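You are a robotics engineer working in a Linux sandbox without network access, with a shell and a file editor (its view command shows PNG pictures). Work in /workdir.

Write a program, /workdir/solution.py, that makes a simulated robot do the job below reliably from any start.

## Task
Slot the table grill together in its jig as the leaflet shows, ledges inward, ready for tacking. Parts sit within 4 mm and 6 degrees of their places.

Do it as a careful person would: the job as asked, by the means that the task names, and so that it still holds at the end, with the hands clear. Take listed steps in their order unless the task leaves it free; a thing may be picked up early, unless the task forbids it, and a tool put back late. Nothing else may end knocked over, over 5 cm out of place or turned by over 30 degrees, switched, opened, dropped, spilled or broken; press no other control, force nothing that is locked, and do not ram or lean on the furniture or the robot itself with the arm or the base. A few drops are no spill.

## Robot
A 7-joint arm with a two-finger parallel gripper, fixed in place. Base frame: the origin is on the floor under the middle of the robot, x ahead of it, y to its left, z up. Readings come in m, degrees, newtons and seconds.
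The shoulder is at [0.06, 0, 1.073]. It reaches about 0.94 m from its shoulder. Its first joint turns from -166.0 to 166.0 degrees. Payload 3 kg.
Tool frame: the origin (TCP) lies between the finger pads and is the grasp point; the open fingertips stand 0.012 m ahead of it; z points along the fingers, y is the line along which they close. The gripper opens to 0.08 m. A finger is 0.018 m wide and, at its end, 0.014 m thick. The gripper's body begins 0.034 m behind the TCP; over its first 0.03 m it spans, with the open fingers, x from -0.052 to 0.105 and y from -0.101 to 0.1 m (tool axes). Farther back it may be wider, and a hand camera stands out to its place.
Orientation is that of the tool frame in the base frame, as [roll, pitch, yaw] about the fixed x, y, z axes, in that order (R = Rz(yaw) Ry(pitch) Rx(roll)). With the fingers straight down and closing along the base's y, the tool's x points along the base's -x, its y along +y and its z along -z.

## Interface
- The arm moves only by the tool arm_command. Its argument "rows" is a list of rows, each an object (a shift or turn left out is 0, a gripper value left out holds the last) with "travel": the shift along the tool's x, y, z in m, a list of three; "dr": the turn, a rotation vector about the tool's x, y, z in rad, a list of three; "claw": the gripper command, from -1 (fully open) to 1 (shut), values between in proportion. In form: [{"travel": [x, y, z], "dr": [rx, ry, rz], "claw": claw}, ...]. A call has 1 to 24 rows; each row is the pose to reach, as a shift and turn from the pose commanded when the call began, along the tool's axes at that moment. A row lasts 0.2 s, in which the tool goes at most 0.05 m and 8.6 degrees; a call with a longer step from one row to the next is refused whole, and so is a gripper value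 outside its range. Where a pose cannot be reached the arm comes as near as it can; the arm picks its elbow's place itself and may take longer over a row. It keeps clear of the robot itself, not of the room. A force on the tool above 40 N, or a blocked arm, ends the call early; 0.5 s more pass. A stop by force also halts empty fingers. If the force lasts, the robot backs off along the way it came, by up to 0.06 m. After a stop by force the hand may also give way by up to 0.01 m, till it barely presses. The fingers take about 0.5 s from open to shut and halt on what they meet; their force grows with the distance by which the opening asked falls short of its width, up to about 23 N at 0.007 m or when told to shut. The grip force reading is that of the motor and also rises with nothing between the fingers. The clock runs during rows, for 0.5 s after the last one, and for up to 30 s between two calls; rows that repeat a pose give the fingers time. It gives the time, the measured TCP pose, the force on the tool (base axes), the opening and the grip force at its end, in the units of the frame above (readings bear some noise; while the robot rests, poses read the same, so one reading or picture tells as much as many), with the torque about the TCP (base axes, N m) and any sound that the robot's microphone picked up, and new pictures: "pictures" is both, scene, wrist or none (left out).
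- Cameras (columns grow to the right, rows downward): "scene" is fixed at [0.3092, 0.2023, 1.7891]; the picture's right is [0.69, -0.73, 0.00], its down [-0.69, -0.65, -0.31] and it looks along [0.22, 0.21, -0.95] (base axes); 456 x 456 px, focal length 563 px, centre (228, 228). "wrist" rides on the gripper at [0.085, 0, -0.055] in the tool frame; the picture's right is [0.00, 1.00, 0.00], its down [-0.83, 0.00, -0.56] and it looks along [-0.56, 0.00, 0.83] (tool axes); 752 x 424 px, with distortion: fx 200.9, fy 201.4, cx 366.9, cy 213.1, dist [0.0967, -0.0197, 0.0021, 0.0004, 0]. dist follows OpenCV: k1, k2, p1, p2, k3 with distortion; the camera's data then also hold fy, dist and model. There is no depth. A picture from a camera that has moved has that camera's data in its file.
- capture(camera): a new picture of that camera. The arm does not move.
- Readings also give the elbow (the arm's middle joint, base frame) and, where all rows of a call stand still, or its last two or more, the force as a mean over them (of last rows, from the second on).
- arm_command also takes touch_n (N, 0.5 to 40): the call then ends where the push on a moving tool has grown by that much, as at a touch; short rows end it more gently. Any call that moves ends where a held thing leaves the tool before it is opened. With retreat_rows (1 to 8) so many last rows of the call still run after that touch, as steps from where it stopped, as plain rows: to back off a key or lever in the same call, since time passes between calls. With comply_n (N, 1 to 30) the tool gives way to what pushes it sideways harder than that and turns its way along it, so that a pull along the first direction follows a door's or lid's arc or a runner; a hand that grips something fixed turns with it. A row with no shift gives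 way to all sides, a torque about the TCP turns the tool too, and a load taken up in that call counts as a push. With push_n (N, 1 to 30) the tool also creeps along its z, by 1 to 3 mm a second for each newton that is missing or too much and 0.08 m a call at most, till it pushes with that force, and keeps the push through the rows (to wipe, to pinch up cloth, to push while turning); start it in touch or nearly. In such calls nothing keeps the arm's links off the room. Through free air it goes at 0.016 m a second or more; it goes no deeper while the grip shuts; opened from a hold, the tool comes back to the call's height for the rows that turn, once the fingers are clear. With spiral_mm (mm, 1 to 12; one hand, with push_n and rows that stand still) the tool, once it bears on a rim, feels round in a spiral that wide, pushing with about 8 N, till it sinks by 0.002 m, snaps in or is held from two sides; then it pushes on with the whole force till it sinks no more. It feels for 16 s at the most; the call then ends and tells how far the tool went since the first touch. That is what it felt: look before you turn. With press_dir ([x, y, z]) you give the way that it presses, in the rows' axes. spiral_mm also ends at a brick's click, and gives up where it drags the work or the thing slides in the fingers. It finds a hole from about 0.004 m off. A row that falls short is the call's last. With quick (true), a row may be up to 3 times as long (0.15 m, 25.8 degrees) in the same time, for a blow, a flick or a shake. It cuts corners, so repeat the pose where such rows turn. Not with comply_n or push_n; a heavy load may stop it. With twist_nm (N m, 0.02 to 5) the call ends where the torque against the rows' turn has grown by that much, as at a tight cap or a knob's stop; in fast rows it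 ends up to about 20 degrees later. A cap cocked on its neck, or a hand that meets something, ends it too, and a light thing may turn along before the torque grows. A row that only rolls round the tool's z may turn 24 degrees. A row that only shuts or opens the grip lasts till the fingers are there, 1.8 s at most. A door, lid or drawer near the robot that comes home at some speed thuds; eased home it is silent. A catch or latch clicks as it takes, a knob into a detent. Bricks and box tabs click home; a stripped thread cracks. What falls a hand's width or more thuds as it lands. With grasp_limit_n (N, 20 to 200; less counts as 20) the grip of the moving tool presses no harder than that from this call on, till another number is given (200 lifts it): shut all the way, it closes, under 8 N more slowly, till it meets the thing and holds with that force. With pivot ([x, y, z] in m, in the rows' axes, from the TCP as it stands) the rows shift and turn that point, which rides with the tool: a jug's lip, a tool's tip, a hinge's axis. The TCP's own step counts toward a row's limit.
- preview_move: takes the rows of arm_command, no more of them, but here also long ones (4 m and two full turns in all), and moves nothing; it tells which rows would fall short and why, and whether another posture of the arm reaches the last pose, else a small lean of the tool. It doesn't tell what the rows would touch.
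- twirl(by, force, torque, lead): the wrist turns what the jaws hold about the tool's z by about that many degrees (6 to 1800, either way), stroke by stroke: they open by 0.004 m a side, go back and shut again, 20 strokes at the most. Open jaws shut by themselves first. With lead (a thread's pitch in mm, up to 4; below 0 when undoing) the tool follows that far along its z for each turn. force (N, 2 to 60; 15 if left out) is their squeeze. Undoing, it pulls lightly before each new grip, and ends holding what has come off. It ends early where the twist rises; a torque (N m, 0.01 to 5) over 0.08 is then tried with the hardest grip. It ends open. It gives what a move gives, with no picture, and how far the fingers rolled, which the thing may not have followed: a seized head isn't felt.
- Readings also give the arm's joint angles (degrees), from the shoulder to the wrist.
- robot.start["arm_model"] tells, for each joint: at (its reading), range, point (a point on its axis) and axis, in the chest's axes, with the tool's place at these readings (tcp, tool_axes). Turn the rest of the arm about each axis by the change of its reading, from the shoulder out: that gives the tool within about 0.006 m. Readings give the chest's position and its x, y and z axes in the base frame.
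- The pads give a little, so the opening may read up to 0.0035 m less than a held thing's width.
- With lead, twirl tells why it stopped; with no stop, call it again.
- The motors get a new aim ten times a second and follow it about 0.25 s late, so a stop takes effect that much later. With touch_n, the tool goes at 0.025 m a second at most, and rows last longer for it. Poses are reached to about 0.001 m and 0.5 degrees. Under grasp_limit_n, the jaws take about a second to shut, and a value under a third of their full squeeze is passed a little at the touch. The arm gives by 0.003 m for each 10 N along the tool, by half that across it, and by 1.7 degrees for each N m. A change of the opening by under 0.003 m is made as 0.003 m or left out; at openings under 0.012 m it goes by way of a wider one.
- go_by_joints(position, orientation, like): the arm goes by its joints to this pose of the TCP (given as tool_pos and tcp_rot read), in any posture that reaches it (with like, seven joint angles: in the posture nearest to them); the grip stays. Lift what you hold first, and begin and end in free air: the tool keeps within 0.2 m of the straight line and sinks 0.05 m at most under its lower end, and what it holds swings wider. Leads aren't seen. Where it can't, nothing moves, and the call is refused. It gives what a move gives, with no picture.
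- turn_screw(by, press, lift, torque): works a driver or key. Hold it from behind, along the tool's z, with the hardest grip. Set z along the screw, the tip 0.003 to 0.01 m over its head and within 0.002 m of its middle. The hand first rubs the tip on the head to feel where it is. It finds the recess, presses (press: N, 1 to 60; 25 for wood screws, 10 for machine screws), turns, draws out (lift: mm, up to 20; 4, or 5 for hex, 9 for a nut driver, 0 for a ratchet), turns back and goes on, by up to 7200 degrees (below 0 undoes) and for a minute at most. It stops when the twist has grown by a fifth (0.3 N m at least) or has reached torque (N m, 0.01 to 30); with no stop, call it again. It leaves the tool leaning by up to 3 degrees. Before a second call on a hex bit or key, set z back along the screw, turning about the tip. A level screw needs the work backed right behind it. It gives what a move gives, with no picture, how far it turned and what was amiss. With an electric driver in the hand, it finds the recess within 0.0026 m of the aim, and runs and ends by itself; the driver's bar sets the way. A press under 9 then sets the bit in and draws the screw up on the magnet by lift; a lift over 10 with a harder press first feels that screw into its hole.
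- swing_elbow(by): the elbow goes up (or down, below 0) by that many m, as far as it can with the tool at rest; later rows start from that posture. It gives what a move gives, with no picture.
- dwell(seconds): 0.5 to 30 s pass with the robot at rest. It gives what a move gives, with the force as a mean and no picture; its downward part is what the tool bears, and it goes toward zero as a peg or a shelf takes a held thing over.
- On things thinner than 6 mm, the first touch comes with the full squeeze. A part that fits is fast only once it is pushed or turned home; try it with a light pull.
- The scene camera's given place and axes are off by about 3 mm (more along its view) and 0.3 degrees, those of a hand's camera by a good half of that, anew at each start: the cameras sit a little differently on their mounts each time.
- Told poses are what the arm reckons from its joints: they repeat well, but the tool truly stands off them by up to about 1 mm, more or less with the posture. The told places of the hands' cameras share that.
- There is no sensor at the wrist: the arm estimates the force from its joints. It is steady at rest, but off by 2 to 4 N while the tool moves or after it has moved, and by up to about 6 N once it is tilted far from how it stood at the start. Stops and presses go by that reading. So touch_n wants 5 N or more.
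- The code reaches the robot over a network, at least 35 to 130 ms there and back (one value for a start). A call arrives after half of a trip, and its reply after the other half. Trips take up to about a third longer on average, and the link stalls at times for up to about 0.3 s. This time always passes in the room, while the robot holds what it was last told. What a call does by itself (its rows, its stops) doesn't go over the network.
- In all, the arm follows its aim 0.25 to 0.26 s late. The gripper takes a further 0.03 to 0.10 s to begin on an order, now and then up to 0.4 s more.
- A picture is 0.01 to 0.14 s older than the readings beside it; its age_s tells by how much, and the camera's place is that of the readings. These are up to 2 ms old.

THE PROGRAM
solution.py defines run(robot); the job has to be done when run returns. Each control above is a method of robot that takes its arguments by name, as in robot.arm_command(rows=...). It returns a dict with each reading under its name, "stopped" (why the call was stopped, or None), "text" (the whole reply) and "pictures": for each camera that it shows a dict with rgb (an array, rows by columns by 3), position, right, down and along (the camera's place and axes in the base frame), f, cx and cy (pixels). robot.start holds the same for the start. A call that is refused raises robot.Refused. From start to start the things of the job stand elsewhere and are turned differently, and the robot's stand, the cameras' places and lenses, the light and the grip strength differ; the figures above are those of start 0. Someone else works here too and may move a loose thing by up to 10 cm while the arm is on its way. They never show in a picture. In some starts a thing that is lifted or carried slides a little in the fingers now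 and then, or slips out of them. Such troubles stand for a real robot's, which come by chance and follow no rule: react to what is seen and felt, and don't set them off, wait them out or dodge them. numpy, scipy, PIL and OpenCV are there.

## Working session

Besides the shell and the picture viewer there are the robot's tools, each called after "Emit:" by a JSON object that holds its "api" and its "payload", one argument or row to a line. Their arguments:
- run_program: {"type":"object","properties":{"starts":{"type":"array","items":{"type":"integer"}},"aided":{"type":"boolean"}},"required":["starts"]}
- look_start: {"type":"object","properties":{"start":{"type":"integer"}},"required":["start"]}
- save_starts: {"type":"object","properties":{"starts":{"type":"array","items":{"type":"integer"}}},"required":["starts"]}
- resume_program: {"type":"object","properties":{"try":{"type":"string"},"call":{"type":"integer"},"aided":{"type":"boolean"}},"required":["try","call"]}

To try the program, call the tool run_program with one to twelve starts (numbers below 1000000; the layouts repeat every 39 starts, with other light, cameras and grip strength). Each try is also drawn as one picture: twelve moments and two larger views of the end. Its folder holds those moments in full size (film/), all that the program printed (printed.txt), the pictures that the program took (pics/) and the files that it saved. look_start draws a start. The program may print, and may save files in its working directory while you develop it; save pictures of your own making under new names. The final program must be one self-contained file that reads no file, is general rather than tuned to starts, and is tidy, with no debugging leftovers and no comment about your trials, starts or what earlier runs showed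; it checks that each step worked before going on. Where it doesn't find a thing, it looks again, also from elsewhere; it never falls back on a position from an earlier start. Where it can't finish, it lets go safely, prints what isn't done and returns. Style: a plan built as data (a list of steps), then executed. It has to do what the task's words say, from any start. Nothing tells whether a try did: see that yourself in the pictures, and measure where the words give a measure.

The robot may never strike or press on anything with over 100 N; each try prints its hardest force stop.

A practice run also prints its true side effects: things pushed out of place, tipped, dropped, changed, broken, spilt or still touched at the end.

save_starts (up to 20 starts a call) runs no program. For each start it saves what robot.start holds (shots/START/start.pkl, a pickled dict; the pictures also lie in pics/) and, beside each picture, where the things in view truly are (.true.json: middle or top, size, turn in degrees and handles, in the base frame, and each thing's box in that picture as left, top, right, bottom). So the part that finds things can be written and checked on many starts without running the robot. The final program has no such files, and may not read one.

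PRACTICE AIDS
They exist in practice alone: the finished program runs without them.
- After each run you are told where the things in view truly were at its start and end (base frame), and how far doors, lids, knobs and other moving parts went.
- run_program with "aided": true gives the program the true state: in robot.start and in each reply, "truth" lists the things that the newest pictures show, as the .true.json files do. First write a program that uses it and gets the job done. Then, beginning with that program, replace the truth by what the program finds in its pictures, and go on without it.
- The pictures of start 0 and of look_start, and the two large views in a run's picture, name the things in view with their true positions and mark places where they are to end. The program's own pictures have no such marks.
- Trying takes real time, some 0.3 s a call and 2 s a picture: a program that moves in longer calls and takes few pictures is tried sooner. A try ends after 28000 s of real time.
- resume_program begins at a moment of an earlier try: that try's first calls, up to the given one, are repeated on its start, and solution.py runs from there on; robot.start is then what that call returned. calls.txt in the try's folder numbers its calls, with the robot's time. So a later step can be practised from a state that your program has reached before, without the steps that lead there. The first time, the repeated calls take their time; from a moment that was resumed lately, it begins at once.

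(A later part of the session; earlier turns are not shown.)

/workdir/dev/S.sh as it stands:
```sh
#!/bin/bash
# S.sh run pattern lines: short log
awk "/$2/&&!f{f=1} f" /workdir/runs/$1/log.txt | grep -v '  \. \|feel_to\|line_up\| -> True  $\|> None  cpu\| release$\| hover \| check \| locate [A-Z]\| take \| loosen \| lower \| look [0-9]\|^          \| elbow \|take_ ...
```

Emit:
{"api": "run_program", "payload": {
  "starts": [468,469,470,471,472,473,474,475,476,477]
}}

```text
start 468: the program ran to its end; ended at 660 s after 306 calls; force stops 0; side effects: none; picture: runs/045_start468/film.png
truly, at the start (base frame, m): end plate middle [0.358, 0.568, 0.798], turned 45.0 degrees; side plate middle [0.296, 0.631, 0.778], turned 45.0 degrees; grill handle middle [0.287, 0.408, 0.752], turned 55.0 degrees; end plate middle [0.388, 0.538, 0.798], turned 45.0 degrees; side plate middle [0.326, 0.6, 0.778], turned 45.0 degrees; grill handle middle [0.364, 0.333, 0.752], turned -104.0 degrees; charcoal plate middle [0.758, 0.31, 0.754], turned 8.0 degrees; grill rod middle [0.541, 0.237, 0.76], turned 45.0 degrees; grill rod middle [0.569, 0.209, 0.76], turned 45.0 degrees; grill rod middle [0.528, 0.421, 0.753], turned 153.0 degrees; grill rod middle [0.609, 0.509, 0.751], turned 177.0 degrees; grill rod middle [0.661, 0.105, 0.745], turned -135.0 degrees
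truly, at the end (base frame, m): end plate middle [0.467, 0.487, 0.8], turned -135.0 degrees; side plate middle [0.478, 0.392, 0.82], turned 135.0 degrees; grill handle middle [0.594, 0.361, 0.84], turned -45.0 degrees; end plate middle [0.572, 0.382, 0.8], turned 45.0 degrees; side plate middle [0.562, 0.477, 0.82], turned 135.0 degrees; grill handle middle [0.446, 0.509, 0.84], turned 135.0 degrees; charcoal plate middle [0.52, 0.434, 0.807], turned 135.0 degrees; grill rod middle [0.56, 0.395, 0.849], turned 45.0 degrees; grill rod middle [0.54, 0.414, 0.849], turned 45.0 degrees; grill rod middle [0.5, 0.454, 0.849], turned 45.0 degrees; grill rod middle [0.521, 0.435, 0.849], turned 45.0 degrees; grill rod middle [0.48, 0.474, 0.849], turned -135.0 degrees; leaflet middle [0.654, 0.739, 0.873], turned -41.0 degrees; long mitred tube middle [0.822, 0.182, 0.75], turned 45.0 degrees; short mitred tube middle [0.698, 0.059, 0.75], turned 45.0 degrees
The grill is slotted together.
time 659.6 cpu 140 views 73 calls 305

start 469: the program ran to its end; ended at 685 s after 320 calls; force stops 0; side effects: none; picture: runs/045_start469/film.png
truly, at the start (base frame, m): end plate middle [0.322, 0.604, 0.798], turned 45.0 degrees; side plate middle [0.26, 0.666, 0.778], turned 45.0 degrees; grill handle middle [0.221, 0.453, 0.752], turned 67.0 degrees; end plate middle [0.353, 0.573, 0.798], turned 45.0 degrees; side plate middle [0.291, 0.636, 0.778], turned 45.0 degrees; grill handle middle [0.424, 0.295, 0.752], turned -111.0 degrees; charcoal plate middle [0.719, 0.332, 0.754], turned 27.0 degrees; grill rod middle [0.441, 0.44, 0.753], turned -60.0 degrees; grill rod middle [0.575, 0.531, 0.751], turned -16.0 degrees; grill rod middle [0.483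, 0.48, 0.753], turned 127.0 degrees; grill rod middle [0.59, 0.187, 0.76], turned 45.0 degrees; grill rod middle [0.636, 0.139, 0.745], turned -127.0 degrees; job card middle [-0.184, 0.552, 0.96], turned 45.0 degrees; top tool cabinet drawer middle [-0.312, 0.453, 0.872], slid to 0.0 (shut 0.0, open 0.375); second tool cabinet drawer middle [-0.312, 0.453, 0.779], slid to 0.0 (shut 0.0, open 0.375)
truly, at the end (base frame, m): end plate middle [0.432, 0.523, 0.801], turned -135.0 degrees; side plate middle [0.442, 0.428, 0.82], turned 135.0 degrees; grill handle middle [0.411, 0.544, 0.84], turned 135.0 degrees; end plate middle [0.537, 0.418, 0.801], turned 45.0 degrees; side plate middle [0.527, 0.513, 0.82], turned 135.0 degrees; grill handle middle [0.559, 0.396, 0.84], turned -45.0 degrees; charcoal plate middle [0.485, 0.47, 0.807], turned 135.0 degrees; grill rod middle [0.484, 0.469, 0.849], turned -135.0 degrees; grill rod middle [0.525, 0.431, 0.849], turned -135.0 degrees; grill rod middle [0.504, 0.45, 0.849], turned 45.0 degrees; grill rod middle [0.465, 0.49, 0.849], turned 45.0 degrees; grill rod middle [0.445, 0.51, 0.849], turned -135.0 degrees; leaflet middle [0.778, 0.608, 0.873], turned -38.0 degrees; long mitred tube middle [0.786, 0.218, 0.75], turned 45.0 degrees; short mitred tube middle [0.663, 0.094, 0.75], turned 45.0 degrees
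truly, parts that move: top tool cabinet drawer slides from 0 (shut) to 375 (open) mm: 0 at the start, 0 to 0 on the way, 0 at the end; second tool cabinet drawer slides from 0 (shut) to 375 (open) mm: 0 at the start, 0 to 0 on the way, 0 at the end
The grill is slotted together.
time 684.6 cpu 130 views 76 calls 319

start 470: the program ran to its end; ended at 818 s after 364 calls; force stops 0; side effects: none; picture: runs/045_start470/film.png
truly, at the start (base frame, m): end plate middle [0.555, 0.099, 0.798], turned 0.0 degrees; side plate middle [0.555, 0.187, 0.778], turned 0.0 degrees; grill handle middle [0.385, -0.01, 0.752], turned 134.0 degrees; end plate middle [0.555, 0.056, 0.798], turned 0.0 degrees; side plate middle [0.555, 0.144, 0.778], turned 0.0 degrees; grill handle middle [0.402, -0.123, 0.752], turned 100.0 degrees; charcoal plate middle [0.606, -0.389, 0.754], turned -89.0 degrees; grill rod middle [0.519, -0.074, 0.753], turned -110.0 degrees; grill rod middle [0.45, -0.305, 0.76], turned 0.0 degrees; grill rod middle [0.45, -0.345, 0.76], turned 0.0 degrees; grill rod middle [0.444, -0.384, 0.76], turned 0.0 degrees; grill rod middle [0.713, -0.295, 0.745], turned -75.0 degrees
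truly, at the end (base frame, m): end plate middle [0.575, -0.036, 0.8], turned -180.0 degrees; side plate middle [0.515, -0.11, 0.82], turned 90.0 degrees; grill handle middle [0.575, -0.005, 0.84], turned 90.0 degrees; end plate middle [0.575, -0.184, 0.8], turned 0.0 degrees; side plate middle [0.635, -0.11, 0.82], turned 90.0 degrees; grill handle middle [0.575, -0.215, 0.84], turned -90.0 degrees; charcoal plate middle [0.574, -0.111, 0.807], turned 90.0 degrees; grill rod middle [0.574, -0.082, 0.849], turned -180.0 degrees; grill rod middle [0.575, -0.138, 0.849], turned 0.0 degrees; grill rod middle [0.576, -0.166, 0.849], turned 0.0 degrees; grill rod middle [0.575, -0.11, 0.849], turned 0.0 degrees; grill rod middle [0.575, -0.054, 0.849], turned -180.0 degrees; leaflet middle [0.888, -0.246, 0.873], turned -90.0 degrees; long mitred tube middle [0.61, -0.502, 0.75], turned 0.0 degrees; short mitred tube middle [0.435, -0.502, 0.75], turned 0.0 degrees
clear the jig: the fingers missed the handle
fit the left end plate: the part slipped out of the fingers
The grill is slotted together.
time 817.8 cpu 244 views 98 calls 363

start 471: the program ran to its end; ended at 998 s after 404 calls; force stops 2, the hardest at 40 N; side effects: none; picture: runs/045_start471/film.png
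truly, at the start (base frame, m): end plate middle [0.555, 0.099, 0.798], turned 0.0 degrees; side plate middle [0.555, 0.187, 0.778], turned 0.0 degrees; grill handle middle [0.412, 0.056, 0.752], turned 150.0 degrees; end plate middle [0.555, 0.056, 0.798], turned 0.0 degrees; side plate middle [0.555, 0.144, 0.778], turned 0.0 degrees; grill handle middle [0.4, -0.19, 0.752], turned -138.0 degrees; charcoal plate middle [0.662, -0.357, 0.754], turned 88.0 degrees; grill rod middle [0.402, -0.386, 0.76], turned -180.0 degrees; grill rod middle [0.547, -0.193, 0.753], turned -140.0 degrees; grill rod middle [0.45, -0.345, 0.76], turned 0.0 degrees; grill rod middle [0.491, -0.471, 0.745], turned -61.0 degrees; grill rod middle [0.574, -0.388, 0.745], turned -91.0 degrees; short mitred tube middle [0.435, -0.502, 0.75], turned 0.0 degrees; short mitred tube middle [0.435, -0.554, 0.75], turned 0.0 degrees; locating peg middle [0.405, -0.615, 0.772], turned -90.0 degrees; locating peg middle [0.453, -0.615, 0.772], turned -90.0 degrees
truly, at the end (base frame, m): end plate middle [0.575, -0.036, 0.8], turned 180.0 degrees; side plate middle [0.515, -0.11, 0.82], turned 90.0 degrees; grill handle middle [0.575, -0.215, 0.84], turned -90.0 degrees; end plate middle [0.575, -0.184, 0.8], turned 0.0 degrees; side plate middle [0.635, -0.11, 0.82], turned 90.0 degrees; grill handle middle [0.575, -0.006, 0.84], turned 90.0 degrees; charcoal plate middle [0.576, -0.11, 0.807], turned 90.0 degrees; grill rod middle [0.575, -0.139, 0.849], turned 180.0 degrees; grill rod middle [0.575, -0.054, 0.849], turned -180.0 degrees; grill rod middle [0.575, -0.083, 0.849], turned 0.0 degrees; grill rod middle [0.576, -0.167, 0.849], turned -180.0 degrees; grill rod middle [0.577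, -0.111, 0.849], turned 0.0 degrees; leaflet middle [0.875, -0.1, 0.873], turned -97.0 degrees; long mitred tube middle [0.61, -0.502, 0.75], turned 0.0 degrees; short mitred tube middle [0.435, -0.502, 0.75], turned 0.0 degrees
fit rod 1: the part slipped out of the fingers
fit rod 1: the fingers missed the rod
The grill is slotted together.
time 997.9 cpu 313 views 103 calls 403

start 472: the program ran to its end; ended at 661 s after 294 calls; force stops 0; side effects: none; picture: runs/045_start472/film.png
truly, at the start (base frame, m): end plate middle [0.287, 0.498, 0.798], turned 45.0 degrees; side plate middle [0.225, 0.56, 0.778], turned 45.0 degrees; grill handle middle [0.273, 0.291, 0.752], turned -67.0 degrees; end plate middle [0.318, 0.467, 0.798], turned 45.0 degrees; side plate middle [0.255, 0.53, 0.778], turned 45.0 degrees; grill handle middle [0.402, 0.165, 0.752], turned -60.0 degrees; charcoal plate middle [0.68, 0.245, 0.754], turned -116.0 degrees; grill rod middle [0.258, 0.213, 0.745], turned 134.0 degrees; grill rod middle [0.395, 0.379, 0.756], turned 58.0 degrees; grill rod middle [0.527, 0.11, 0.76], turned 45.0 degrees; grill rod middle [0.555, 0.081, 0.76], turned 45.0 degrees; grill rod middle [0.612, 0.0, 0.745], turned 46.0 degrees; short mitred tube middle [0.627, -0.012, 0.75], turned 45.0 degrees
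truly, at the end (base frame, m): end plate middle [0.397, 0.417, 0.8], turned -135.0 degrees; side plate middle [0.407, 0.322, 0.82], turned 135.0 degrees; grill handle middle [0.523, 0.29, 0.84], turned -45.0 degrees; end plate middle [0.501, 0.312, 0.8], turned 45.0 degrees; side plate middle [0.492, 0.407, 0.82], turned 135.0 degrees; grill handle middle [0.375, 0.439, 0.84], turned 135.0 degrees; charcoal plate middle [0.45, 0.363, 0.807], turned 135.0 degrees; grill rod middle [0.429, 0.383, 0.849], turned 45.0 degrees; grill rod middle [0.45, 0.364, 0.849], turned 45.0 degrees; grill rod middle [0.469, 0.344, 0.849], turned 45.0 degrees; grill rod middle [0.489, 0.324, 0.849], turned 45.0 degrees; grill rod middle [0.41, 0.403, 0.849], turned 45.0 degrees; leaflet middle [0.739, 0.498, 0.873], turned -40.0 degrees; long mitred tube middle [0.751, 0.112, 0.75], turned 45.0 degrees; short mitred tube middle [0.627, -0.012, 0.75], turned 45.0 degrees
The grill is slotted together.
time 660.6 cpu 155 views 75 calls 293

start 473: the program ran to its end; ended at 660 s after 306 calls; force stops 0; side effects: none; picture: runs/045_start473/film.png
truly, at the start (base frame, m): end plate middle [0.216, 0.568, 0.798], turned 45.0 degrees; side plate middle [0.154, 0.631, 0.778], turned 45.0 degrees; grill handle middle [0.148, 0.44, 0.752], turned -160.0 degrees; end plate middle [0.247, 0.538, 0.798], turned 45.0 degrees; side plate middle [0.185, 0.6, 0.778], turned 45.0 degrees; grill handle middle [0.299, 0.304, 0.752], turned 133.0 degrees; charcoal plate middle [0.579, 0.315, 0.754], turned -28.0 degrees; grill rod middle [0.588, 0.152, 0.745], turned 48.0 degrees; grill rod middle [0.496, 0.403, 0.753], turned -129.0 degrees; grill rod middle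 [0.359, 0.219, 0.745], turned 21.0 degrees; grill rod middle [0.484, 0.152, 0.76], turned 45.0 degrees; grill rod middle [0.492, 0.107, 0.756], turned 49.0 degrees; short mitred tube middle [0.556, 0.059, 0.75], turned 45.0 degrees; long mitred tube middle [0.68, 0.182, 0.75], turned 45.0 degrees; short mitred tube middle [0.593, 0.022, 0.75], turned 45.0 degrees
truly, at the end (base frame, m): end plate middle [0.326, 0.487, 0.8], turned -135.0 degrees; side plate middle [0.336, 0.393, 0.82], turned 135.0 degrees; grill handle middle [0.452, 0.361, 0.84], turned -45.0 degrees; end plate middle [0.431, 0.382, 0.8], turned 45.0 degrees; side plate middle [0.421, 0.478, 0.82], turned 135.0 degrees; grill handle middle [0.304, 0.509, 0.84], turned 135.0 degrees; charcoal plate middle [0.379, 0.436, 0.807], turned -45.0 degrees; grill rod middle [0.359, 0.455, 0.849], turned 45.0 degrees; grill rod middle [0.398, 0.415, 0.849], turned 45.0 degrees; grill rod middle [0.339, 0.474, 0.849], turned -135.0 degrees; grill rod middle [0.378, 0.434, 0.849], turned 45.0 degrees; grill rod middle [0.418, 0.395, 0.849], turned 45.0 degrees; leaflet middle [0.543, 0.719, 0.873], turned -45.0 degrees; long mitred tube middle [0.68, 0.182, 0.75], turned 45.0 degrees; short mitred tube middle [0.556, 0.059, 0.75], turned 45.0 degrees
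The grill is slotted together.
time 660.0 cpu 135 views 73 calls 305

start 474: the program ran to its end; ended at 634 s after 286 calls; force stops 0; side effects: none; picture: runs/045_start474/film.png
truly, at the start (base frame, m): end plate middle [0.358, 0.639, 0.798], turned 45.0 degrees; side plate middle [0.296, 0.701, 0.778], turned 45.0 degrees; grill handle middle [0.317, 0.441, 0.752], turned 135.0 degrees; end plate middle [0.388, 0.609, 0.798], turned 45.0 degrees; side plate middle [0.326, 0.671, 0.778], turned 45.0 degrees; grill handle middle [0.419, 0.358, 0.752], turned 164.0 degrees; charcoal plate middle [0.719, 0.381, 0.754], turned 127.0 degrees; grill rod middle [0.538, 0.552, 0.753], turned 145.0 degrees; grill rod middle [0.569, 0.279, 0.76], turned 45.0 degrees; grill rod middle [0.505, 0.185, 0.745], turned 135.0 degrees; grill rod middle [0.626, 0.223, 0.76], turned 45.0 degrees; grill rod middle [0.641, 0.145, 0.745], turned -136.0 degrees
truly, at the end (base frame, m): end plate middle [0.467, 0.558, 0.8], turned -135.0 degrees; side plate middle [0.477, 0.463, 0.82], turned 135.0 degrees; grill handle middle [0.446, 0.579, 0.84], turned 135.0 degrees; end plate middle [0.572, 0.453, 0.8], turned 45.0 degrees; side plate middle [0.562, 0.547, 0.82], turned 135.0 degrees; grill handle middle [0.594, 0.431, 0.84], turned -45.0 degrees; charcoal plate middle [0.521, 0.505, 0.807], turned -45.0 degrees; grill rod middle [0.54, 0.485, 0.849], turned 45.0 degrees; grill rod middle [0.56, 0.466, 0.849], turned 45.0 degrees; grill rod middle [0.501, 0.525, 0.849], turned 45.0 degrees; grill rod middle [0.521, 0.505, 0.849], turned 45.0 degrees; grill rod middle [0.48, 0.546, 0.849], turned -135.0 degrees; leaflet middle [0.698, 0.733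, 0.873], turned -52.0 degrees; long mitred tube middle [0.822, 0.253, 0.75], turned 45.0 degrees; short mitred tube middle [0.698, 0.129, 0.75], turned 45.0 degrees
The grill is slotted together.
time 634.3 cpu 141 views 72 calls 285

start 475: the program ran to its end; ended at 1532 s after 513 calls; force stops 0; side effects: none; picture: runs/045_start475/film.png
truly, at the start (base frame, m): end plate middle [0.322, 0.604, 0.798], turned 45.0 degrees; side plate middle [0.26, 0.666, 0.778], turned 45.0 degrees; grill handle middle [0.288, 0.427, 0.752], turned 135.0 degrees; end plate middle [0.353, 0.573, 0.798], turned 45.0 degrees; side plate middle [0.291, 0.636, 0.778], turned 45.0 degrees; grill handle middle [0.441, 0.279, 0.752], turned -170.0 degrees; charcoal plate middle [0.684, 0.349, 0.754], turned 45.0 degrees; grill rod middle [0.75, 0.229, 0.745], turned -146.0 degrees; grill rod middle [0.6, 0.153, 0.748], turned 117.0 degrees; grill rod middle [0.592, 0.436, 0.753], turned 15.0 degrees; grill rod middle [0.497, 0.473, 0.753], turned 55.0 degrees; grill rod middle [0.704, 0.11, 0.745], turned -135.0 degrees
truly, at the end (base frame, m): end plate middle [0.432, 0.523, 0.8], turned -135.0 degrees; side plate middle [0.442, 0.428, 0.82], turned 135.0 degrees; grill handle middle [0.558, 0.396, 0.84], turned -45.0 degrees; end plate middle [0.537, 0.418, 0.8], turned 45.0 degrees; side plate middle [0.527, 0.513, 0.82], turned 135.0 degrees; grill handle middle [0.411, 0.545, 0.84], turned 135.0 degrees; charcoal plate middle [0.484, 0.47, 0.807], turned -45.0 degrees; grill rod middle [0.464, 0.49, 0.849], turned 45.0 degrees; grill rod middle [0.485, 0.47, 0.849], turned -135.0 degrees; grill rod middle [0.504, 0.45, 0.849], turned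 45.0 degrees; grill rod middle [0.525, 0.43, 0.849], turned 45.0 degrees; grill rod middle [0.446, 0.51, 0.849], turned -135.0 degrees; leaflet middle [0.725, 0.644, 0.873], turned -52.0 degrees; long mitred tube middle [0.787, 0.22, 0.75], turned 44.0 degrees; short mitred tube middle [0.672, 0.105, 0.75], turned 47.0 degrees
fit rod 5: the fingers met something on their way down
fit rod 5: the fingers met something on their way down
fit rod 5: the fingers met something on their way down
fit rod 5: the fingers met something on their way down
fit rod 5: the fingers met something on their way down
fit rod 5: the fingers met something on their way down
fit rod 5: the fingers met something on their way down
fit rod 5: the fingers met something on their way down
fit rod 5: the fingers met something on their way down
fit rod 5: the fingers met something on their way down
fit rod 5: the fingers met something on their way down
fit rod 5: the fingers met something on their way down
fit rod 5: the fingers met something on their way down
fit the right handle: the handle is not where it was
The grill is slotted together.
time 1531.7 cpu 677 views 134 calls 512

start 476: the program ran to its end; ended at 950 s after 441 calls; force stops 0; side effects: none; picture: runs/045_start476/film.png
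truly, at the start (base frame, m): end plate middle [0.705, 0.099, 0.798], turned 0.0 degrees; side plate middle [0.705, 0.187, 0.778], turned 0.0 degrees; grill handle middle [0.568, -0.057, 0.752], turned 162.0 degrees; end plate middle [0.705, 0.056, 0.798], turned 0.0 degrees; side plate middle [0.705, 0.144, 0.778], turned 0.0 degrees; grill handle middle [0.541, 0.07, 0.752], turned 127.0 degrees; charcoal plate middle [0.828, -0.369, 0.754], turned -87.0 degrees; grill rod middle [0.729, -0.374, 0.745], turned -95.0 degrees; grill rod middle [0.883, -0.137, 0.745], turned -51.0 degrees; grill rod middle [0.6, -0.345, 0.76], turned 0.0 degrees; grill rod middle [0.534, -0.172, 0.745], turned 49.0 degrees; grill rod middle [0.715, -0.201, 0.753], turned 53.0 degrees; job card middle [0.31, 0.42, 0.96], turned 0.0 degrees; top tool cabinet drawer middle [0.15, 0.441, 0.872], slid to 0.0 (shut 0.0, open 0.375); second tool cabinet drawer middle [0.15, 0.441, 0.779], slid to 0.0 (shut 0.0, open 0.375)
truly, at the end (base frame, m): end plate middle [0.725, -0.036, 0.8], turned -180.0 degrees; side plate middle [0.665, -0.11, 0.82], turned 90.0 degrees; grill handle middle [0.725, -0.215, 0.84], turned -90.0 degrees; end plate middle [0.725, -0.184, 0.8], turned 0.0 degrees; side plate middle [0.785, -0.11, 0.82], turned 90.0 degrees; grill handle middle [0.725, -0.005, 0.84], turned 90.0 degrees; charcoal plate middle [0.725, -0.11, 0.807], turned -90.0 degrees; grill rod middle [0.725, -0.082, 0.849], turned -180.0 degrees; grill rod middle [0.725, -0.166, 0.849], turned -180.0 degrees; grill rod middle [0.725, -0.11, 0.849], turned 0.0 degrees; grill rod middle [0.725, -0.054, 0.849], turned 0.0 degrees; grill rod middle [0.724, -0.138, 0.849], turned 0.0 degrees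; leaflet middle [1.028, -0.132, 0.873], turned -88.0 degrees; long mitred tube middle [0.76, -0.502, 0.75], turned 0.0 degrees; short mitred tube middle [0.585, -0.502, 0.75], turned 0.0 degrees
truly, parts that move: top tool cabinet drawer slides from 0 (shut) to 375 (open) mm: 0 at the start, 0 to 0 on the way, 0 at the end; second tool cabinet drawer slides from 0 (shut) to 375 (open) mm: 0 at the start, 0 to 0 on the way, 0 at the end
fit the far side plate: the side plate would not go down
fit the left handle: the fingers missed the handle
The grill is slotted together.
time 950.0 cpu 194 views 88 calls 440

start 477: the program ran to its end; ended at 1899 s after 723 calls; force stops 0; side effects: none; picture: runs/045_start477/film.png
truly, at the start (base frame, m): end plate middle [0.358, 0.568, 0.798], turned 45.0 degrees; side plate middle [0.296, 0.631, 0.778], turned 45.0 degrees; grill handle middle [0.357, 0.355, 0.752], turned -42.0 degrees; end plate middle [0.388, 0.538, 0.798], turned 45.0 degrees; side plate middle [0.326, 0.6, 0.778], turned 45.0 degrees; grill handle middle [0.45, 0.239, 0.752], turned 178.0 degrees; charcoal plate middle [0.758, 0.356, 0.754], turned -37.0 degrees; grill rod middle [0.496, 0.391, 0.753], turned 66.0 degrees; grill rod middle [0.569, 0.209, 0.76], turned 45.0 degrees; grill rod middle [0.598, 0.18, 0.76], turned 45.0 degrees; grill rod middle [0.717, 0.252, 0.745], turned 147.0 degrees; grill rod middle [0.64, 0.068, 0.745], turned -140.0 degrees
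truly, at the end (base frame, m): end plate middle [0.468, 0.487, 0.8], turned -135.0 degrees; side plate middle [0.478, 0.392, 0.82], turned 135.0 degrees; grill handle middle [0.388, 0.285, 0.77], turned 135.0 degrees; end plate middle [0.573, 0.383, 0.8], turned 45.0 degrees; side plate middle [0.563, 0.477, 0.82], turned 135.0 degrees; grill handle middle [0.594, 0.361, 0.84], turned -45.0 degrees; charcoal plate middle [0.519, 0.436, 0.807], turned -45.0 degrees; grill rod middle [0.52, 0.434, 0.849], turned 45.0 degrees; grill rod middle [0.56, 0.395, 0.849], turned 45.0 degrees; grill rod middle [0.54, 0.415, 0.849], turned 45.0 degrees; grill rod middle [0.501, 0.455, 0.849], turned 45.0 degrees; grill rod middle [0.481, 0.475, 0.849], turned -135.0 degrees; short mitred tube middle [0.698, 0.059, 0.75], turned 45.0 degrees; long mitred tube middle [0.822, 0.182, 0.75], turned 45.0 degrees; short mitred tube middle [0.735, 0.022, 0.75], turned 45.0 degrees; long mitred tube middle [0.858, 0.146, 0.75], turned 45.0 degrees
clear the jig: the part slipped out of the fingers
solution.py:2361: UserWarning: Gimbal lock detected. Setting third angle to zero since it is not possible to uniquely determine all angles.
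  if enter: log(name,*map(fmt,a),*(f'{x}={fmt(y)}' for x,y in k.items()))
fit the left handle: the handle is not where it was
fit the left handle: no handle was found
fit the left handle: no handle was found
fit the left handle: no handle was found
fit the left handle: no handle was found
fit the left handle: no handle was found
fit the left handle: no handle was found
fit the left handle: no handle was found
fit the left handle: no handle was found
fit the left handle: no handle was found
fit the left handle: no handle was found
fit the left handle: no handle was found
fit the left handle: no handle was found
Not done: fit the left handle
time 1898.9 cpu 1015 views 273 calls 722
```

```bash
cd /workdir; dev/S.sh 045_start477 'left the tool' 40 | cut -c1-260; grep -n "HANDLE" runs/045_start477/log.txt | cut -c1-220 | head -70
```

```text
160 STOP r 6: the held thing left the tool tool(-171 63 74 | -77 -9 -2) F [-1.8, 0.3, 0.0] gap 0 []
160 set_down !! Slipped the part slipped out of the fingers
160 lay_aside !! Slipped the part slipped out of the fingers
218 strays HANDLE (np.float64(-169.72302256369852), np.float64(54.86115565122639)) [HANDLE(-125 73 26 | 109 4 176)s0.39, HANDLE(-124 72 3 | 109 3 -2)s
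218 clear_jig
256 pick END(-20 160 7 | 0 0 0)s0.43 G(0 0 84 | 0 0 0) o16 w3 a0 c0.0
269 put END(0 -80 8 | 0 0 0)s0.00 14 None
275 read_grip -> None END(0 0 84 | 180 0 180)s0.00 
294 pick END(-20 203 6 | 0 0 0)s0.34 G(0 0 84 | 180 0 0) o16 w3 a0 c0.1
307 put END(0 80 8 | 180 0 0)s0.00 14 None
317 read_grip -> None END(0 0 84 | 0 0 180)s0.00 
336 pick SIDE(-20 254 6 | 0 0 0)s0.38 G(0 0 44 | 0 0 0) o16 w3 a0 c0.0
355 read_grip -> None SIDE(0 0 43 | -180 0 -180)s0.00 
384 pick SIDE(-19 297 6 | 0 0 0)s0.37 G(0 0 44 | 0 0 0) o16 w3 a0 c0.0
402 read_grip -> None SIDE(0 0 43 | 180 0 180)s0.00 
431 pick CHARCOAL(111 -224 0 | 98 0 -0)s0.53 G(0 0 30 | 0 0 -4) o22 w4 a0 c1.0
452 read_grip -> None CHARCOAL(0 0 30 | 179 1 -179)s0.41 
486 pick ROD(-125 -194 20 | 0 0 0)s1.00 G(0 0 7 | 0 0 0) o22 w9 a0 c1.1
498 put ROD(0 -56 109 | 0 0 0)s0.00 10 None
503 read_grip -> None ROD(0 0 7 | 180 0 180)s0.00 
520 pick ROD(-124 -234 19 | 0 0 0)s1.00 G(0 0 5 | 0 0 0) o22 w9 a0 c0.7
529 put ROD(0 -28 109 | 0 0 0)s0.00 10 None
534 read_grip -> None ROD(0 0 4 | 180 0 180)s0.00 
552 pick ROD(-124 -273 19 | 0 0 -0)s1.00 G(0 0 2 | 0 0 3) o22 w9 a0 c0.6
561 put ROD(0 0 109 | 0 0 0)s0.00 10 None
567 read_grip -> None ROD(0 0 2 | -180 0 -180)s0.00 
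584 pick ROD(10 -269 6 | 102 0 -0)s1.00 G(0 0 7 | 0 0 0) o22 w9 a0 c1.1
598 put ROD(0 28 109 | 0 0 0)s0.00 10 None
607 read_grip -> None ROD(0 0 8 | -180 0 -180)s0.00 
624 pick ROD(-174 -344 5 | 175 0 0)s0.99 G(-12 0 7 | 180 0 0) o22 w9 a0 c1.4
636 put ROD(0 56 109 | 0 0 0)s0.00 10 None
642 read_grip -> None ROD(12 0 7 | 0 0 180)s0.00 
660 pick HANDLE(-170 -107 0 | 133 0 -0)s0.42 G(19 0 14 | 180 0 0) o40 w25 a0 c0.1
669 put HANDLE(0 -80 89 | -90 0 0)s0.00 24 None
678 read_grip -> None HANDLE(-19 0 14 | 0 0 -179)s0.50 
698 push HANDLE(-125 72 26 | 108 4 176)s0.36 (-146 109 34 | 135 0 180) [-21 21 0. ] True
725 strays HANDLE [-153 121.1] [HANDLE(-133 65 31 | 110 14 -179)s0.39, HANDLE(-131 65 33 | 104 20 -157)s0.31]
739 strays HANDLE [-143 91.9] [HANDLE(-133 63 26 | 113 1 174)s0.39, HANDLE(-132 64 26 | 106 0 -172)s0.36]
739 pick HANDLE(-133 64 26 | 109 0 -179)s0.36 G(48 0 3 | 0 -30 180) o80 w70 a0 c7.4
763 put HANDLE(0 80 89 | 90 0 0)s0.00 24 None
54:              HANDLE(-170.7 -107.5 0.3 | 132.3 -0.0 -0.1)s0.36
55:              HANDLE(-172.1 83.2 0.5 | -87.3 -0.1 -0.1)s0.33
92: 137.2 c53   loosen HANDLE(-172.1 83.2 0.5 | -87.3 -0.1 -0.1)s0.33
93: 137.2 c53    locate HANDLE(-172.1 83.2 0.5 | -87.3 -0.1 -0.1)s0.33
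99: 146.5 c58   take HANDLE(-172.6 83.6 0.2 | -86.9 -0.1 0.0)s0.33
100: 146.5 c58    pick HANDLE(-172.6 83.6 0.2 | -86.9 -0.1 0.0)s0.33 G(19.5 0.0 14.5 | 0.0 -10.0 0.0) o40 w25 a0 c0.7
105: 156.3 c61    set_down (-160.0 20.0 0.0 | 180.0 0.0 0.0) HANDLE(-160.0 20.0 0.0 | 180.0 0.0 0.0)s0.00 12 3
145: 218.2 c95    strays HANDLE (np.float64(-169.72302256369852), np.float64(54.86115565122639)) [HANDLE(-125.8 73.5 26.5 | 109.3 4.1 176.9)s0.39, HANDLE(-124.4 72.3 3.5 | 109.8 3.6 -2.0)s0.36, HANDLE(-124.7 73.8 26.1 | 
159:              HANDLE(-170.8 -107.3 0.1 | 132.7 -0.0 -0.0)s0.42
161:              HANDLE(-124.4 72.3 3.5 | 109.8 3.6 -2.0)s0.36 cpu 54
593: 652.2 c283 fit HANDLE(0.0 -80.0 89.0 | -90.0 0.0 0.0)s0.00
594: 652.2 c283  loosen HANDLE(-170.8 -107.3 0.1 | 132.7 -0.0 -0.0)s0.42
595: 652.2 c283   locate HANDLE(-170.8 -107.3 0.1 | 132.7 -0.0 -0.0)s0.42
600: 660.3 c287  take HANDLE(-170.6 -107.0 0.3 | 133.2 -0.1 -0.0)s0.42 HANDLE(0.0 -80.0 89.0 | -90.0 0.0 0.0)s0.00
601: 660.3 c287   pick HANDLE(-170.6 -107.0 0.3 | 133.2 -0.1 -0.0)s0.42 G(19.5 0.0 14.5 | 180.0 0.0 0.0) o40 w25 a0 c0.1
606: 669.8 c291  put HANDLE(0.0 -80.0 89.0 | -90.0 0.0 0.0)s0.00 24 None
607: 669.8 c291   hover HANDLE(0.0 -80.0 89.0 | -90.0 0.0 0.0)s0.00 24
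611: 678.9 c294    read_grip -> None HANDLE(-19.4 -0.0 14.1 | -0.2 -0.9 -179.9)s0.50  
625: 688.2 c299  check HANDLE(0.0 -80.0 89.0 | -90.0 0.0 0.0)s0.00
628: 690.6 c301   inspect HANDLE(0.0 -80.0 89.0 | -90.0 0.0 0.0)s0.00 [v82] -> HANDLE(0.5 -81.9 91.1 | -90.5 1.4 1.3)s0.58 OK 
631: 690.6 c301 fit HANDLE(0.0 80.0 89.0 | 90.0 0.0 0.0)s0.00
632: 690.6 c301  loosen HANDLE(-124.4 72.3 3.5 | 109.8 3.6 -2.0)s0.36
633: 690.6 c301   locate HANDLE(-124.4 72.3 3.5 | 109.8 3.6 -2.0)s0.36
638: 698.4 c305   plan_push HANDLE(-125.8 72.8 26.8 | 108.5 4.4 176.7)s0.36 room 48.91
640: 698.4 c305   push HANDLE(-125.8 72.8 26.8 | 108.5 4.4 176.7)s0.36 (-146.8 109.0 34.4 | 135.0 0.0 180.0) [-21.2  21.2   0. ] True
649: 718.2 c313   locate HANDLE(-145.2 94.6 26.8 | 108.5 4.4 176.7)s0.36
655: 725.8 c318    strays HANDLE [-153.4  121.1] [HANDLE(-133.8 65.8 31.9 | 110.2 14.1 -179.6)s0.39, HANDLE(-131.9 65.6 33.5 | 104.6 20.4 -157.2)s0.31, HANDLE(-127.3 54.2 14.6 | 110.3 24.4 -8.1)s0.29]
660: 739.5 c322    strays HANDLE [-143.5   91.9] [HANDLE(-133.7 63.9 26.3 | 113.2 1.6 174.0)s0.39, HANDLE(-132.9 64.2 26.6 | 106.9 0.8 -172.4)s0.36, HANDLE(-136.3 67.5 35.0 | 111.9 26.7 170.7)s0.32]
662: 739.5 c322   plan_push HANDLE(-133.6 64.4 26.2 | 109.9 0.6 -179.7)s0.36 room 30.91
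664: 739.5 c322  take HANDLE(-133.6 64.4 26.2 | 109.9 0.6 -179.7)s0.36 HANDLE(0.0 80.0 89.0 | 90.0 0.0 0.0)s0.00
665: 739.5 c322   pick HANDLE(-133.6 64.4 26.2 | 109.9 0.6 -179.7)s0.36 G(48.1 0.0 3.8 | 0.0 -30.0 180.0) o80 w70 a0 c7.4
672: 763.8 c328  put HANDLE(0.0 80.0 89.0 | 90.0 0.0 0.0)s0.00 24 None
673: 763.8 c328   hover HANDLE(0.0 80.0 89.0 | 90.0 0.0 0.0)s0.00 24
676: 763.8 c328   set_down (-200.0 -1.4 10.1 | -90.0 -80.0 -180.0) HANDLE(-200.0 0.0 6.0 | 90.0 -90.0 0.0)s0.00 12 3
686: 782.4 c333 fit HANDLE(0.0 80.0 89.0 | 90.0 0.0 0.0)s0.00
687: 782.4 c333  loosen HANDLE(-200.0 0.0 6.0 | 90.0 -90.0 0.0)s0.00
688: 782.4 c333   locate HANDLE(-200.0 0.0 6.0 | 90.0 -90.0 0.0)s0.00
695: 792.0 c339    strays HANDLE [-200.   -11.5] [HANDLE(-199.2 -0.8 6.5 | 1.0 -89.6 88.2)s0.38, HANDLE(-199.7 -25.0 7.4 | 73.4 -87.0 -164.3)s0.38, HANDLE(-199.2 -0.8 6.4 | 45.8 -89.6 43.9)s0.37]
711: 807.6 c344   inspect HANDLE(0.0 -80.0 89.0 | -90.0 0.0 0.0)s0.00 [v91, v92] -> HANDLE(0.7 -80.3 88.7 | -89.8 2.2 0.8)s0.39 OK 
736: 851.0 c368   strays HANDLE (np.float64(-199.96238817185812), np.float64(-11.517428508145837)) [HANDLE(-199.4 -0.9 6.5 | 101.6 -89.7 -11.9)s0.40, HANDLE(-199.6 -25.0 7.6 | 89.5 -87.3 179.9)s0.35, HANDLE(-199.2 -6.5 5
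737: 851.0 c368   strays HANDLE (-30, 190) [HANDLE(-199.4 -0.7 6.5 | 101.3 -89.8 -11.7)s0.40, HANDLE(-199.5 -24.4 7.1 | 89.7 -87.7 -180.0)s0.36, HANDLE(-199.3 -8.7 5.7 | -90.9 -72.1 0.4)s0.28]
738: 851.0 c368   strays HANDLE (-30, -60) [HANDLE(-199.4 -0.7 6.5 | 101.3 -89.8 -11.7)s0.40, HANDLE(-199.5 -24.4 7.1 | 89.7 -87.7 -180.0)s0.36, HANDLE(-199.3 -8.7 5.7 | -90.9 -72.1 0.4)s0.28]
739: 851.0 c368   strays HANDLE (-30, -310) [HANDLE(-172.2 -448.1 113.3 | 85.1 -37.9 -175.3)s0.18, HANDLE(-173.1 -432.5 94.7 | 84.4 -40.9 5.3)s0.18, HANDLE(-172.9 -425.7 103.4 | 85.3 -43.5 4.2)s0.17]
754:              HANDLE(0.7 -80.3 88.7 | -89.8 2.2 0.8)s0.39 cpu 74
756: 851.0 c368 fit HANDLE(0.0 80.0 89.0 | 90.0 0.0 0.0)s0.00
769: 886.7 c372   inspect HANDLE(0.0 -80.0 89.0 | -90.0 0.0 0.0)s0.00 [v105, v106] -> HANDLE(0.8 -80.3 89.4 | -89.9 2.5 0.2)s0.40 OK 
796: 936.4 c398   strays HANDLE (-30, 190) [HANDLE(-199.6 -1.2 6.8 | 66.4 -89.2 23.3)s0.40, HANDLE(-199.6 -24.4 7.5 | 84.4 -87.7 -174.7)s0.37, HANDLE(-199.5 -8.7 5.8 | -89.9 -72.2 -0.6)s0.29]
797: 936.4 c398   strays HANDLE (-30, -60) [HANDLE(-199.6 -1.2 6.8 | 66.4 -89.2 23.3)s0.40, HANDLE(-199.6 -24.4 7.5 | 84.4 -87.7 -174.7)s0.37, HANDLE(-199.5 -8.7 5.8 | -89.9 -72.2 -0.6)s0.29]
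798: 936.4 c398   strays HANDLE (-30, -310) [HANDLE(-151.3 -487.6 1.9 | 87.8 -0.6 1.1)s0.13, HANDLE(-130.7 -485.4 -2.2 | 90.5 -10.0 -0.7)s0.13, HANDLE(-134.9 -501.2 41.8 | -71.5 84.2 -163.3)s0.09]
813:              HANDLE(0.8 -80.3 89.4 | -89.9 2.5 0.2)s0.40 cpu 53
815: 936.4 c398 fit HANDLE(0.0 80.0 89.0 | 90.0 0.0 0.0)s0.00
828: 972.0 c402   inspect HANDLE(0.0 -80.0 89.0 | -90.0 0.0 0.0)s0.00 [v119, v120] -> HANDLE(1.3 -79.5 90.5 | -89.8 2.6 0.3)s0.41 OK 
854:1020.8 c427   strays HANDLE (-30, 190) [HANDLE(-199.4 -0.8 6.9 | 117.7 -89.8 -28.1)s0.41, HANDLE(-199.5 -24.3 7.5 | 94.3 -87.9 175.2)s0.37, HANDLE(-199.3 -12.1 6.0 | 92.1 -75.5 -3.3)s0.30]
855:1020.8 c427   strays HANDLE (-30, -60) [HANDLE(-199.4 -0.8 6.9 | 117.7 -89.8 -28.1)s0.41, HANDLE(-199.5 -24.3 7.5 | 94.3 -87.9 175.2)s0.37, HANDLE(-199.3 -12.1 6.0 | 92.1 -75.5 -3.3)s0.30]
856:1020.8 c427   strays HANDLE (-30, -310) [HANDLE(-175.7 -427.4 101.5 | 76.6 -42.1 12.5)s0.18, HANDLE(-179.7 -446.3 116.2 | 75.7 -37.4 -166.4)s0.16, HANDLE(-132.8 -485.0 -2.6 | 89.8 -11.0 -0.3)s0.08]
871:              HANDLE(1.3 -79.5 90.5 | -89.8 2.6 0.3)s0.41 cpu 56
873:1020.8 c427 fit HANDLE(0.0 80.0 89.0 | 90.0 0.0 0.0)s0.00
886:1056.4 c431   inspect HANDLE(0.0 -80.0 89.0 | -90.0 0.0 0.0)s0.00 [v133, v134] -> HANDLE(0.9 -80.1 89.9 | -89.8 2.5 0.2)s0.41 OK 
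912:1104.8 c456   strays HANDLE (-30, 190) [HANDLE(-199.5 -0.7 6.5 | 109.5 -89.8 -19.9)s0.39, HANDLE(-199.6 -24.4 7.1 | 93.0 -87.7 176.5)s0.37, HANDLE(-199.4 -6.9 5.7 | -90.9 -69.9 0.4)s0.28]
913:1104.8 c456   strays HANDLE (-30, -60) [HANDLE(-199.5 -0.7 6.5 | 109.5 -89.8 -19.9)s0.39, HANDLE(-199.6 -24.4 7.1 | 93.0 -87.7 176.5)s0.37, HANDLE(-199.4 -6.9 5.7 | -90.9 -69.9 0.4)s0.28]
914:1104.8 c456   strays HANDLE (-30, -310) [HANDLE(-173.1 -446.5 115.2 | 79.3 -38.6 -169.8)s0.17, HANDLE(-177.2 -424.5 104.9 | 74.6 -43.1 14.3)s0.17, HANDLE(-131.7 -485.3 -2.1 | 89.7 -10.4 0.1)s0.06]
929:              HANDLE(0.9 -80.1 89.9 | -89.8 2.5 0.2)s0.41 cpu 55
931:1104.8 c456 fit HANDLE(0.0 80.0 89.0 | 90.0 0.0 0.0)s0.00
944:1140.4 c460   inspect HANDLE(0.0 -80.0 89.0 | -90.0 0.0 0.0)s0.00 [v147, v148] -> HANDLE(0.8 -80.1 89.7 | -89.8 2.5 0.2)s0.39 OK 
970:1189.1 c485   strays HANDLE (-30, 190) [HANDLE(-199.3 -0.9 6.5 | 121.7 -89.5 -32.3)s0.41, HANDLE(-199.5 -24.2 7.1 | 94.1 -87.9 175.4)s0.38, HANDLE(-199.3 -6.7 5.7 | -90.9 -69.7 0.4)s0.29]
971:1189.1 c485   strays HANDLE (-30, -60) [HANDLE(-199.3 -0.9 6.5 | 121.7 -89.5 -32.3)s0.41, HANDLE(-199.5 -24.2 7.1 | 94.1 -87.9 175.4)s0.38, HANDLE(-199.3 -6.7 5.7 | -90.9 -69.7 0.4)s0.29]
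972:1189.1 c485   strays HANDLE (-30, -310) [HANDLE(-176.0 -431.1 96.8 | 76.3 -40.5 13.1)s0.18, HANDLE(-172.1 -444.7 117.6 | 80.9 -39.6 -171.4)s0.16, HANDLE(-132.9 -487.9 24.5 | 88.7 -4.1 -179.5)s0.09]
987:              HANDLE(0.8 -80.1 89.7 | -89.8 2.5 0.2)s0.39 cpu 60
989:1189.1 c485 fit HANDLE(0.0 80.0 89.0 | 90.0 0.0 0.0)s0.00
1002:1224.7 c489   inspect HANDLE(0.0 -80.0 89.0 | -90.0 0.0 0.0)s0.00 [v161, v162] -> HANDLE(0.7 -80.4 89.3 | -89.9 2.3 0.1)s0.40 OK 
```

```bash
cd /workdir; dev/S.sh 045_start475 'met something' 60 | cut -c1-200; grep -n "STOP\|pick ROD\| push ROD" runs/045_start475/log.txt | awk '$2>560' | cut -c1-200
```

```text
582 pick !! the fingers met something on their way down
599 pick ROD(-98 -410 6 | 0 1 0)s0.75 G(37 0 9 | 0 10 0) o22 w9 a0 c3.2
616 pick !! the fingers met something on their way down
633 pick ROD(-98 -410 5 | 0 0 0)s0.75 G(36 0 7 | 0 0 0) o22 w9 a0 c2.5
670 pick !! the fingers met something on their way down
684 push ROD(-98 -410 5 | 0 0 -0)s0.75 (-4 -410 14 | 90 0 180) [-30. 0. 0.] False
726 pick ROD(-127 -410 5 | 0 0 -0)s0.75 G(-75 0 10 | 0 -20 0) o22 w9 a0 c9.6
744 pick !! the fingers met something on their way down
760 push ROD(-127 -410 6 | 0 0 -0)s0.75 (-52 -410 23 | 179 0 -180) [15. 0 -0. ] True
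777 push !! the fingers met something on their way down
790 push ROD(-127 -410 5 | 0 0 -0)s0.75 (-202 -410 23 | -180 0 180) [-30. -0. 0.] True
806 push !! the fingers met something on their way down
820 pick ROD(-127 -410 6 | 0 -1 0)s0.75 G(-76 0 11 | 0 -20 0) o22 w9 a0 c10.9
847 pick !! the fingers met something on their way down
863 push ROD(-127 -410 6 | 0 0 0)s0.75 (-67 -410 25 | 179 -10 -180) [30. -0. -0.] True
882 push !! the fingers met something on their way down
898 push ROD(-127 -410 5 | 0 0 0)s0.75 (-218 -410 15 | 179 10 -180) [15. -0. -0.] False
928 push ROD(-112 -410 6 | 0 0 0)s0.75 (-18 -410 14 | -89 0 180) [-15. 0 0. ] False
965 push ROD(-126 -411 5 | 0 0 -0)s0.75 (-31 -411 14 | 90 0 180) [-15. -0. 0.] False
998 push ROD(-139 -411 5 | 0 0 -0)s0.75 (-228 -411 14 | 180 0 180) [30. -0. -0.] False
1031 push ROD(-110 -411 6 | 0 0 0)s0.75 (-19 -410 15 | -179 -10 -180) [-50. 0 0. ] False
1051 push !! the fingers met something on their way down
1065 pick ROD(-110 -411 6 | 0 0 0)s0.75 G(74 0 12 | 0 10 -3) o22 w9 a0 c12.9
1087 pick !! the fingers met something on their way down
1102 push ROD(-110 -411 6 | 0 1 -0)s0.75 (-185 -412 24 | -179 0 180) [-50. 0 0. ] True
1131 push !! the fingers met something on their way down
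1145 push ROD(-110 -411 6 | 0 0 0)s0.75 (-21 -410 14 | -179 0 -180) [-50. 0 0. ] False
1175 push !! the fingers met something on their way down
1189 pick ROD(-110 -411 6 | 0 0 0)s0.75 G(74 0 12 | 0 10 -3) o22 w9 a0 c12.9
1224 pick !! the fingers met something on their way down
1240 push ROD(-110 -411 5 | 0 0 0)s0.75 (-15 -410 14 | -89 0 180) [-30. 0 0. ] False
1288 pick ROD(-139 -412 5 | 0 0 0)s0.75 G(-73 0 10 | 0 -10 3) o22 w9 a0 c9.4
1327 put ROD(0 56 109 | 0 0 0)s0.00 10 None
1335 read_grip -> None ROD(-71 0 22 | -180 -10 -180)s0.00 
1352 strays HANDLE [-168 -102.2] [HANDLE(-127 -38 0 | 134 0 -19)s0.35, HANDLE(-131 -39 18 | 137 1 163)s0.25]
1352 locate !! the handle is not where it was
1406 strays HANDLE (np.float64(-168.6952821698181), np.float64(-102.24276540533569)) [HANDLE(-133 -42 0 | 130 0 0)s0.47, HANDLE(-133 -41 0 | 131 0 -1)
1436 pick HANDLE(-169 83 0 | 90 0 0)s0.41 G(19 0 14 | 0 10 0) o40 w25 a0 c0.7
1445 put HANDLE(0 -80 89 | -90 0 0)s0.00 24 None
1456 read_grip -> None HANDLE(16 0 17 | -179 10 180)s0.66 
1473 push HANDLE(-133 -42 0 | 131 0 0)s0.54 (-145 -76 13 | 180 0 180) [ 0. 60. 0.] False
1495 pick HANDLE(-138 21 0 | 169 0 0)s0.54 G(19 0 14 | 180 0 0) o40 w25 a0 c0.1
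1504 put HANDLE(0 80 89 | 90 0 0)s0.00 24 None
1511 read_grip -> None HANDLE(-19 0 13 | 0 0 -179)s0.56 
1529 withdraw
572: 573.7 c259   pick ROD(-98.7 -410.3 5.8 | -0.0 0.6 0.0)s0.75 G(37.6 0.0 9.3 | 0.0 10.0 0.0) o22 w9.2 a0 c3.2
575: 582.5 c262       STOP stopped in row 8: touch tool(-60.4 -410.9 22.8 | -0.2 10.5 -0.1) F [-1.7, 1.3, -0.4] gap 21.7 []
590: 599.4 c267   pick ROD(-98.9 -410.3 6.8 | 0.3 1.4 0.0)s0.75 G(37.6 0.0 9.3 | 0.0 10.0 0.0) o22 w9.2 a0 c3.2
593: 616.4 c270       STOP stopped in row 8: touch tool(-60.4 -410.8 22.3 | 0.1 11.4 -0.2) F [-1.0, 0.8, 1.0] gap 21.7 []
610: 633.4 c275   pick ROD(-98.7 -410.3 5.9 | 0.1 0.6 0.0)s0.75 G(36.0 0.0 7.9 | 0.0 0.0 0.0) o22 w9.2 a0 c2.5
614: 670.0 c279       STOP stopped in row 8: touch tool(-61.6 -409.7 24.1 | 0.4 0.5 -0.0) F [-2.6, 2.0, 0.0] gap 21.7 []
628: 684.0 c284   push ROD(-98.7 -410.6 5.7 | -0.0 0.5 -0.0)s0.75 (-4.1 -410.7 14.0 | 90.0 0.0 180.0) [-30.   0.   0.] False
644: 726.3 c294   pick ROD(-127.6 -410.9 5.8 | 0.1 0.5 -0.0)s0.75 G(-75.7 0.0 10.2 | 0.0 -20.0 0.0) o22 w9.2 a0 c9.6
647: 744.9 c297       STOP stopped in row 6: touch tool(-203.3 -411.1 31.7 | -0.2 -19.1 0.6) F [-0.8, 0.0, -0.3] gap 22.7 []
661: 760.5 c302   push ROD(-127.4 -410.6 6.0 | -0.2 -0.5 -0.0)s0.75 (-52.4 -410.9 23.9 | 179.8 0.0 -180.0) [15.  -0.1 -0. ] True
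664: 777.1 c305       STOP stopped in row 6: touch tool(-52.9 -410.6 33.3 | -0.1 -0.1 -0.2) F [-1.4, -0.9, 0.0] gap 0.0 []
678: 790.7 c310   push ROD(-127.4 -410.7 5.9 | 0.0 0.2 -0.0)s0.75 (-202.4 -410.8 23.3 | -180.0 0.0 180.0) [-30.  -0.   0.] True
682: 806.9 c314       STOP stopped in row 5: touch tool(-202.2 -411.4 33.0 | -0.1 0.1 -0.0) F [-2.1, -0.5, 1.7] gap 0.0 []
698: 820.0 c319   pick ROD(-127.4 -410.7 6.7 | -0.5 -1.3 0.0)s0.75 G(-76.3 0.0 11.8 | 0.0 -20.0 0.0) o22 w9.2 a0 c10.9
700: 847.8 c321       STOP stopped in row 7: touch tool(-203.5 -410.6 31.3 | -0.5 -21.3 0.1) F [-3.2, 1.5, 1.5] gap 21.7 []
714: 863.1 c326   push ROD(-127.6 -410.9 6.2 | -0.1 -0.3 0.0)s0.75 (-67.7 -410.9 25.0 | 179.9 -10.0 -180.0) [30. -0. -0.] True
717: 882.3 c329       STOP stopped in row 6: touch tool(-67.5 -411.1 31.1 | -0.2 10.0 -0.2) F [-1.0, -1.2, -0.2] gap 0.0 []
731: 898.4 c334   push ROD(-127.7 -410.7 5.8 | -0.1 -0.5 0.0)s0.75 (-218.7 -410.5 15.4 | 179.9 10.0 -180.0) [15. -0. -0.] False
744: 928.3 c343   push ROD(-112.7 -410.7 6.0 | 0.4 0.7 0.0)s0.75 (-18.1 -410.1 14.0 | -89.6 0.0 180.0) [-15.   -0.1   0. ] False
757: 965.7 c352   push ROD(-126.2 -411.2 5.7 | 0.1 -0.2 -0.0)s0.75 (-31.7 -411.0 14.5 | 90.1 0.0 180.0) [-15.  -0.   0.] False
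770: 998.9 c361   push ROD(-139.7 -411.5 5.7 | -0.0 -0.2 -0.0)s0.75 (-228.7 -411.5 14.4 | 180.0 0.0 180.0) [30. -0. -0.] False
783:1031.3 c370   push ROD(-110.4 -411.5 6.0 | 0.7 0.8 0.0)s0.75 (-19.3 -410.5 15.3 | -179.3 -10.0 -180.0) [-50.   -0.6   0. ] False
785:1051.2 c372       STOP stopped in row 3: touch tool(-19.4 -410.0 34.4 | 1.0 9.7 0.4) F [-2.9, -0.4, 0.5] gap 0.0 []
801:1065.2 c377   pick ROD(-110.1 -411.4 6.2 | 0.6 0.9 0.0)s0.75 G(74.2 0.6 12.2 | 0.0 10.0 -3.0) o22 w9.2 a0 c12.9
803:1087.6 c379       STOP stopped in row 5: touch tool(-35.8 -409.3 35.8 | 0.5 10.8 -3.0) F [-1.6, -1.0, -0.1] gap 22.0 []
817:1102.9 c384   push ROD(-110.3 -411.5 6.4 | 0.7 1.0 -0.0)s0.75 (-185.2 -412.4 24.9 | -179.3 0.0 180.0) [-50.   -0.6   0. ] True
819:1131.1 c386       STOP stopped in row 6: touch tool(-185.5 -412.5 33.2 | 0.8 0.2 -0.2) F [-4.0, -0.5, 1.4] gap 0.0 []
833:1145.0 c391   push ROD(-110.3 -411.6 6.2 | 0.6 0.9 0.0)s0.75 (-21.3 -410.7 14.0 | -179.4 0.0 -180.0) [-50.   -0.5   0. ] False
835:1175.0 c393       STOP stopped in row 4: touch tool(-21.2 -411.3 33.1 | 0.7 0.2 -0.1) F [-4.2, -0.2, -2.3] gap 0.0 []
851:1189.8 c398   pick ROD(-110.3 -411.6 6.1 | 0.8 0.8 0.0)s0.75 G(74.2 0.6 12.2 | 0.0 10.0 -3.0) o22 w9.2 a0 c12.9
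853:1224.5 c400       STOP stopped in row 6: touch tool(-35.7 -409.3 35.9 | 0.5 10.7 -2.6) F [-1.8, -0.1, 0.0] gap 22.0 []
867:1240.5 c405   push ROD(-110.1 -411.6 5.9 | 0.8 0.7 0.0)s0.75 (-15.5 -410.4 14.0 | -89.2 0.0 180.0) [-30.   -0.4   0. ] False
884:1288.9 c415   pick ROD(-139.2 -412.0 5.6 | 0.6 -0.0 0.0)s0.75 G(-73.9 -0.6 10.6 | 0.0 -10.0 3.0) o22 w9.2 a0 c9.4
887:1326.1 c418       STOP stopped in row 8: touch tool(-213.6 -413.4 15.6 | 0.9 -10.0 2.6) F [-0.5, -0.2, 1.0] gap 22.0 []
903:1339.4 c425        STOP stopped in row 8: touch tool(-73.7 55.8 119.7 | -0.0 -10.3 0.1) F [-2.8, -0.5, 0.1] gap 9.1 []
1005:1461.7 c475        STOP stopped in row 13: touch tool(0.1 -99.5 104.0 | -90.2 10.0 -0.3) F [1.1, -0.3, 1.9] gap 24.8 []
```

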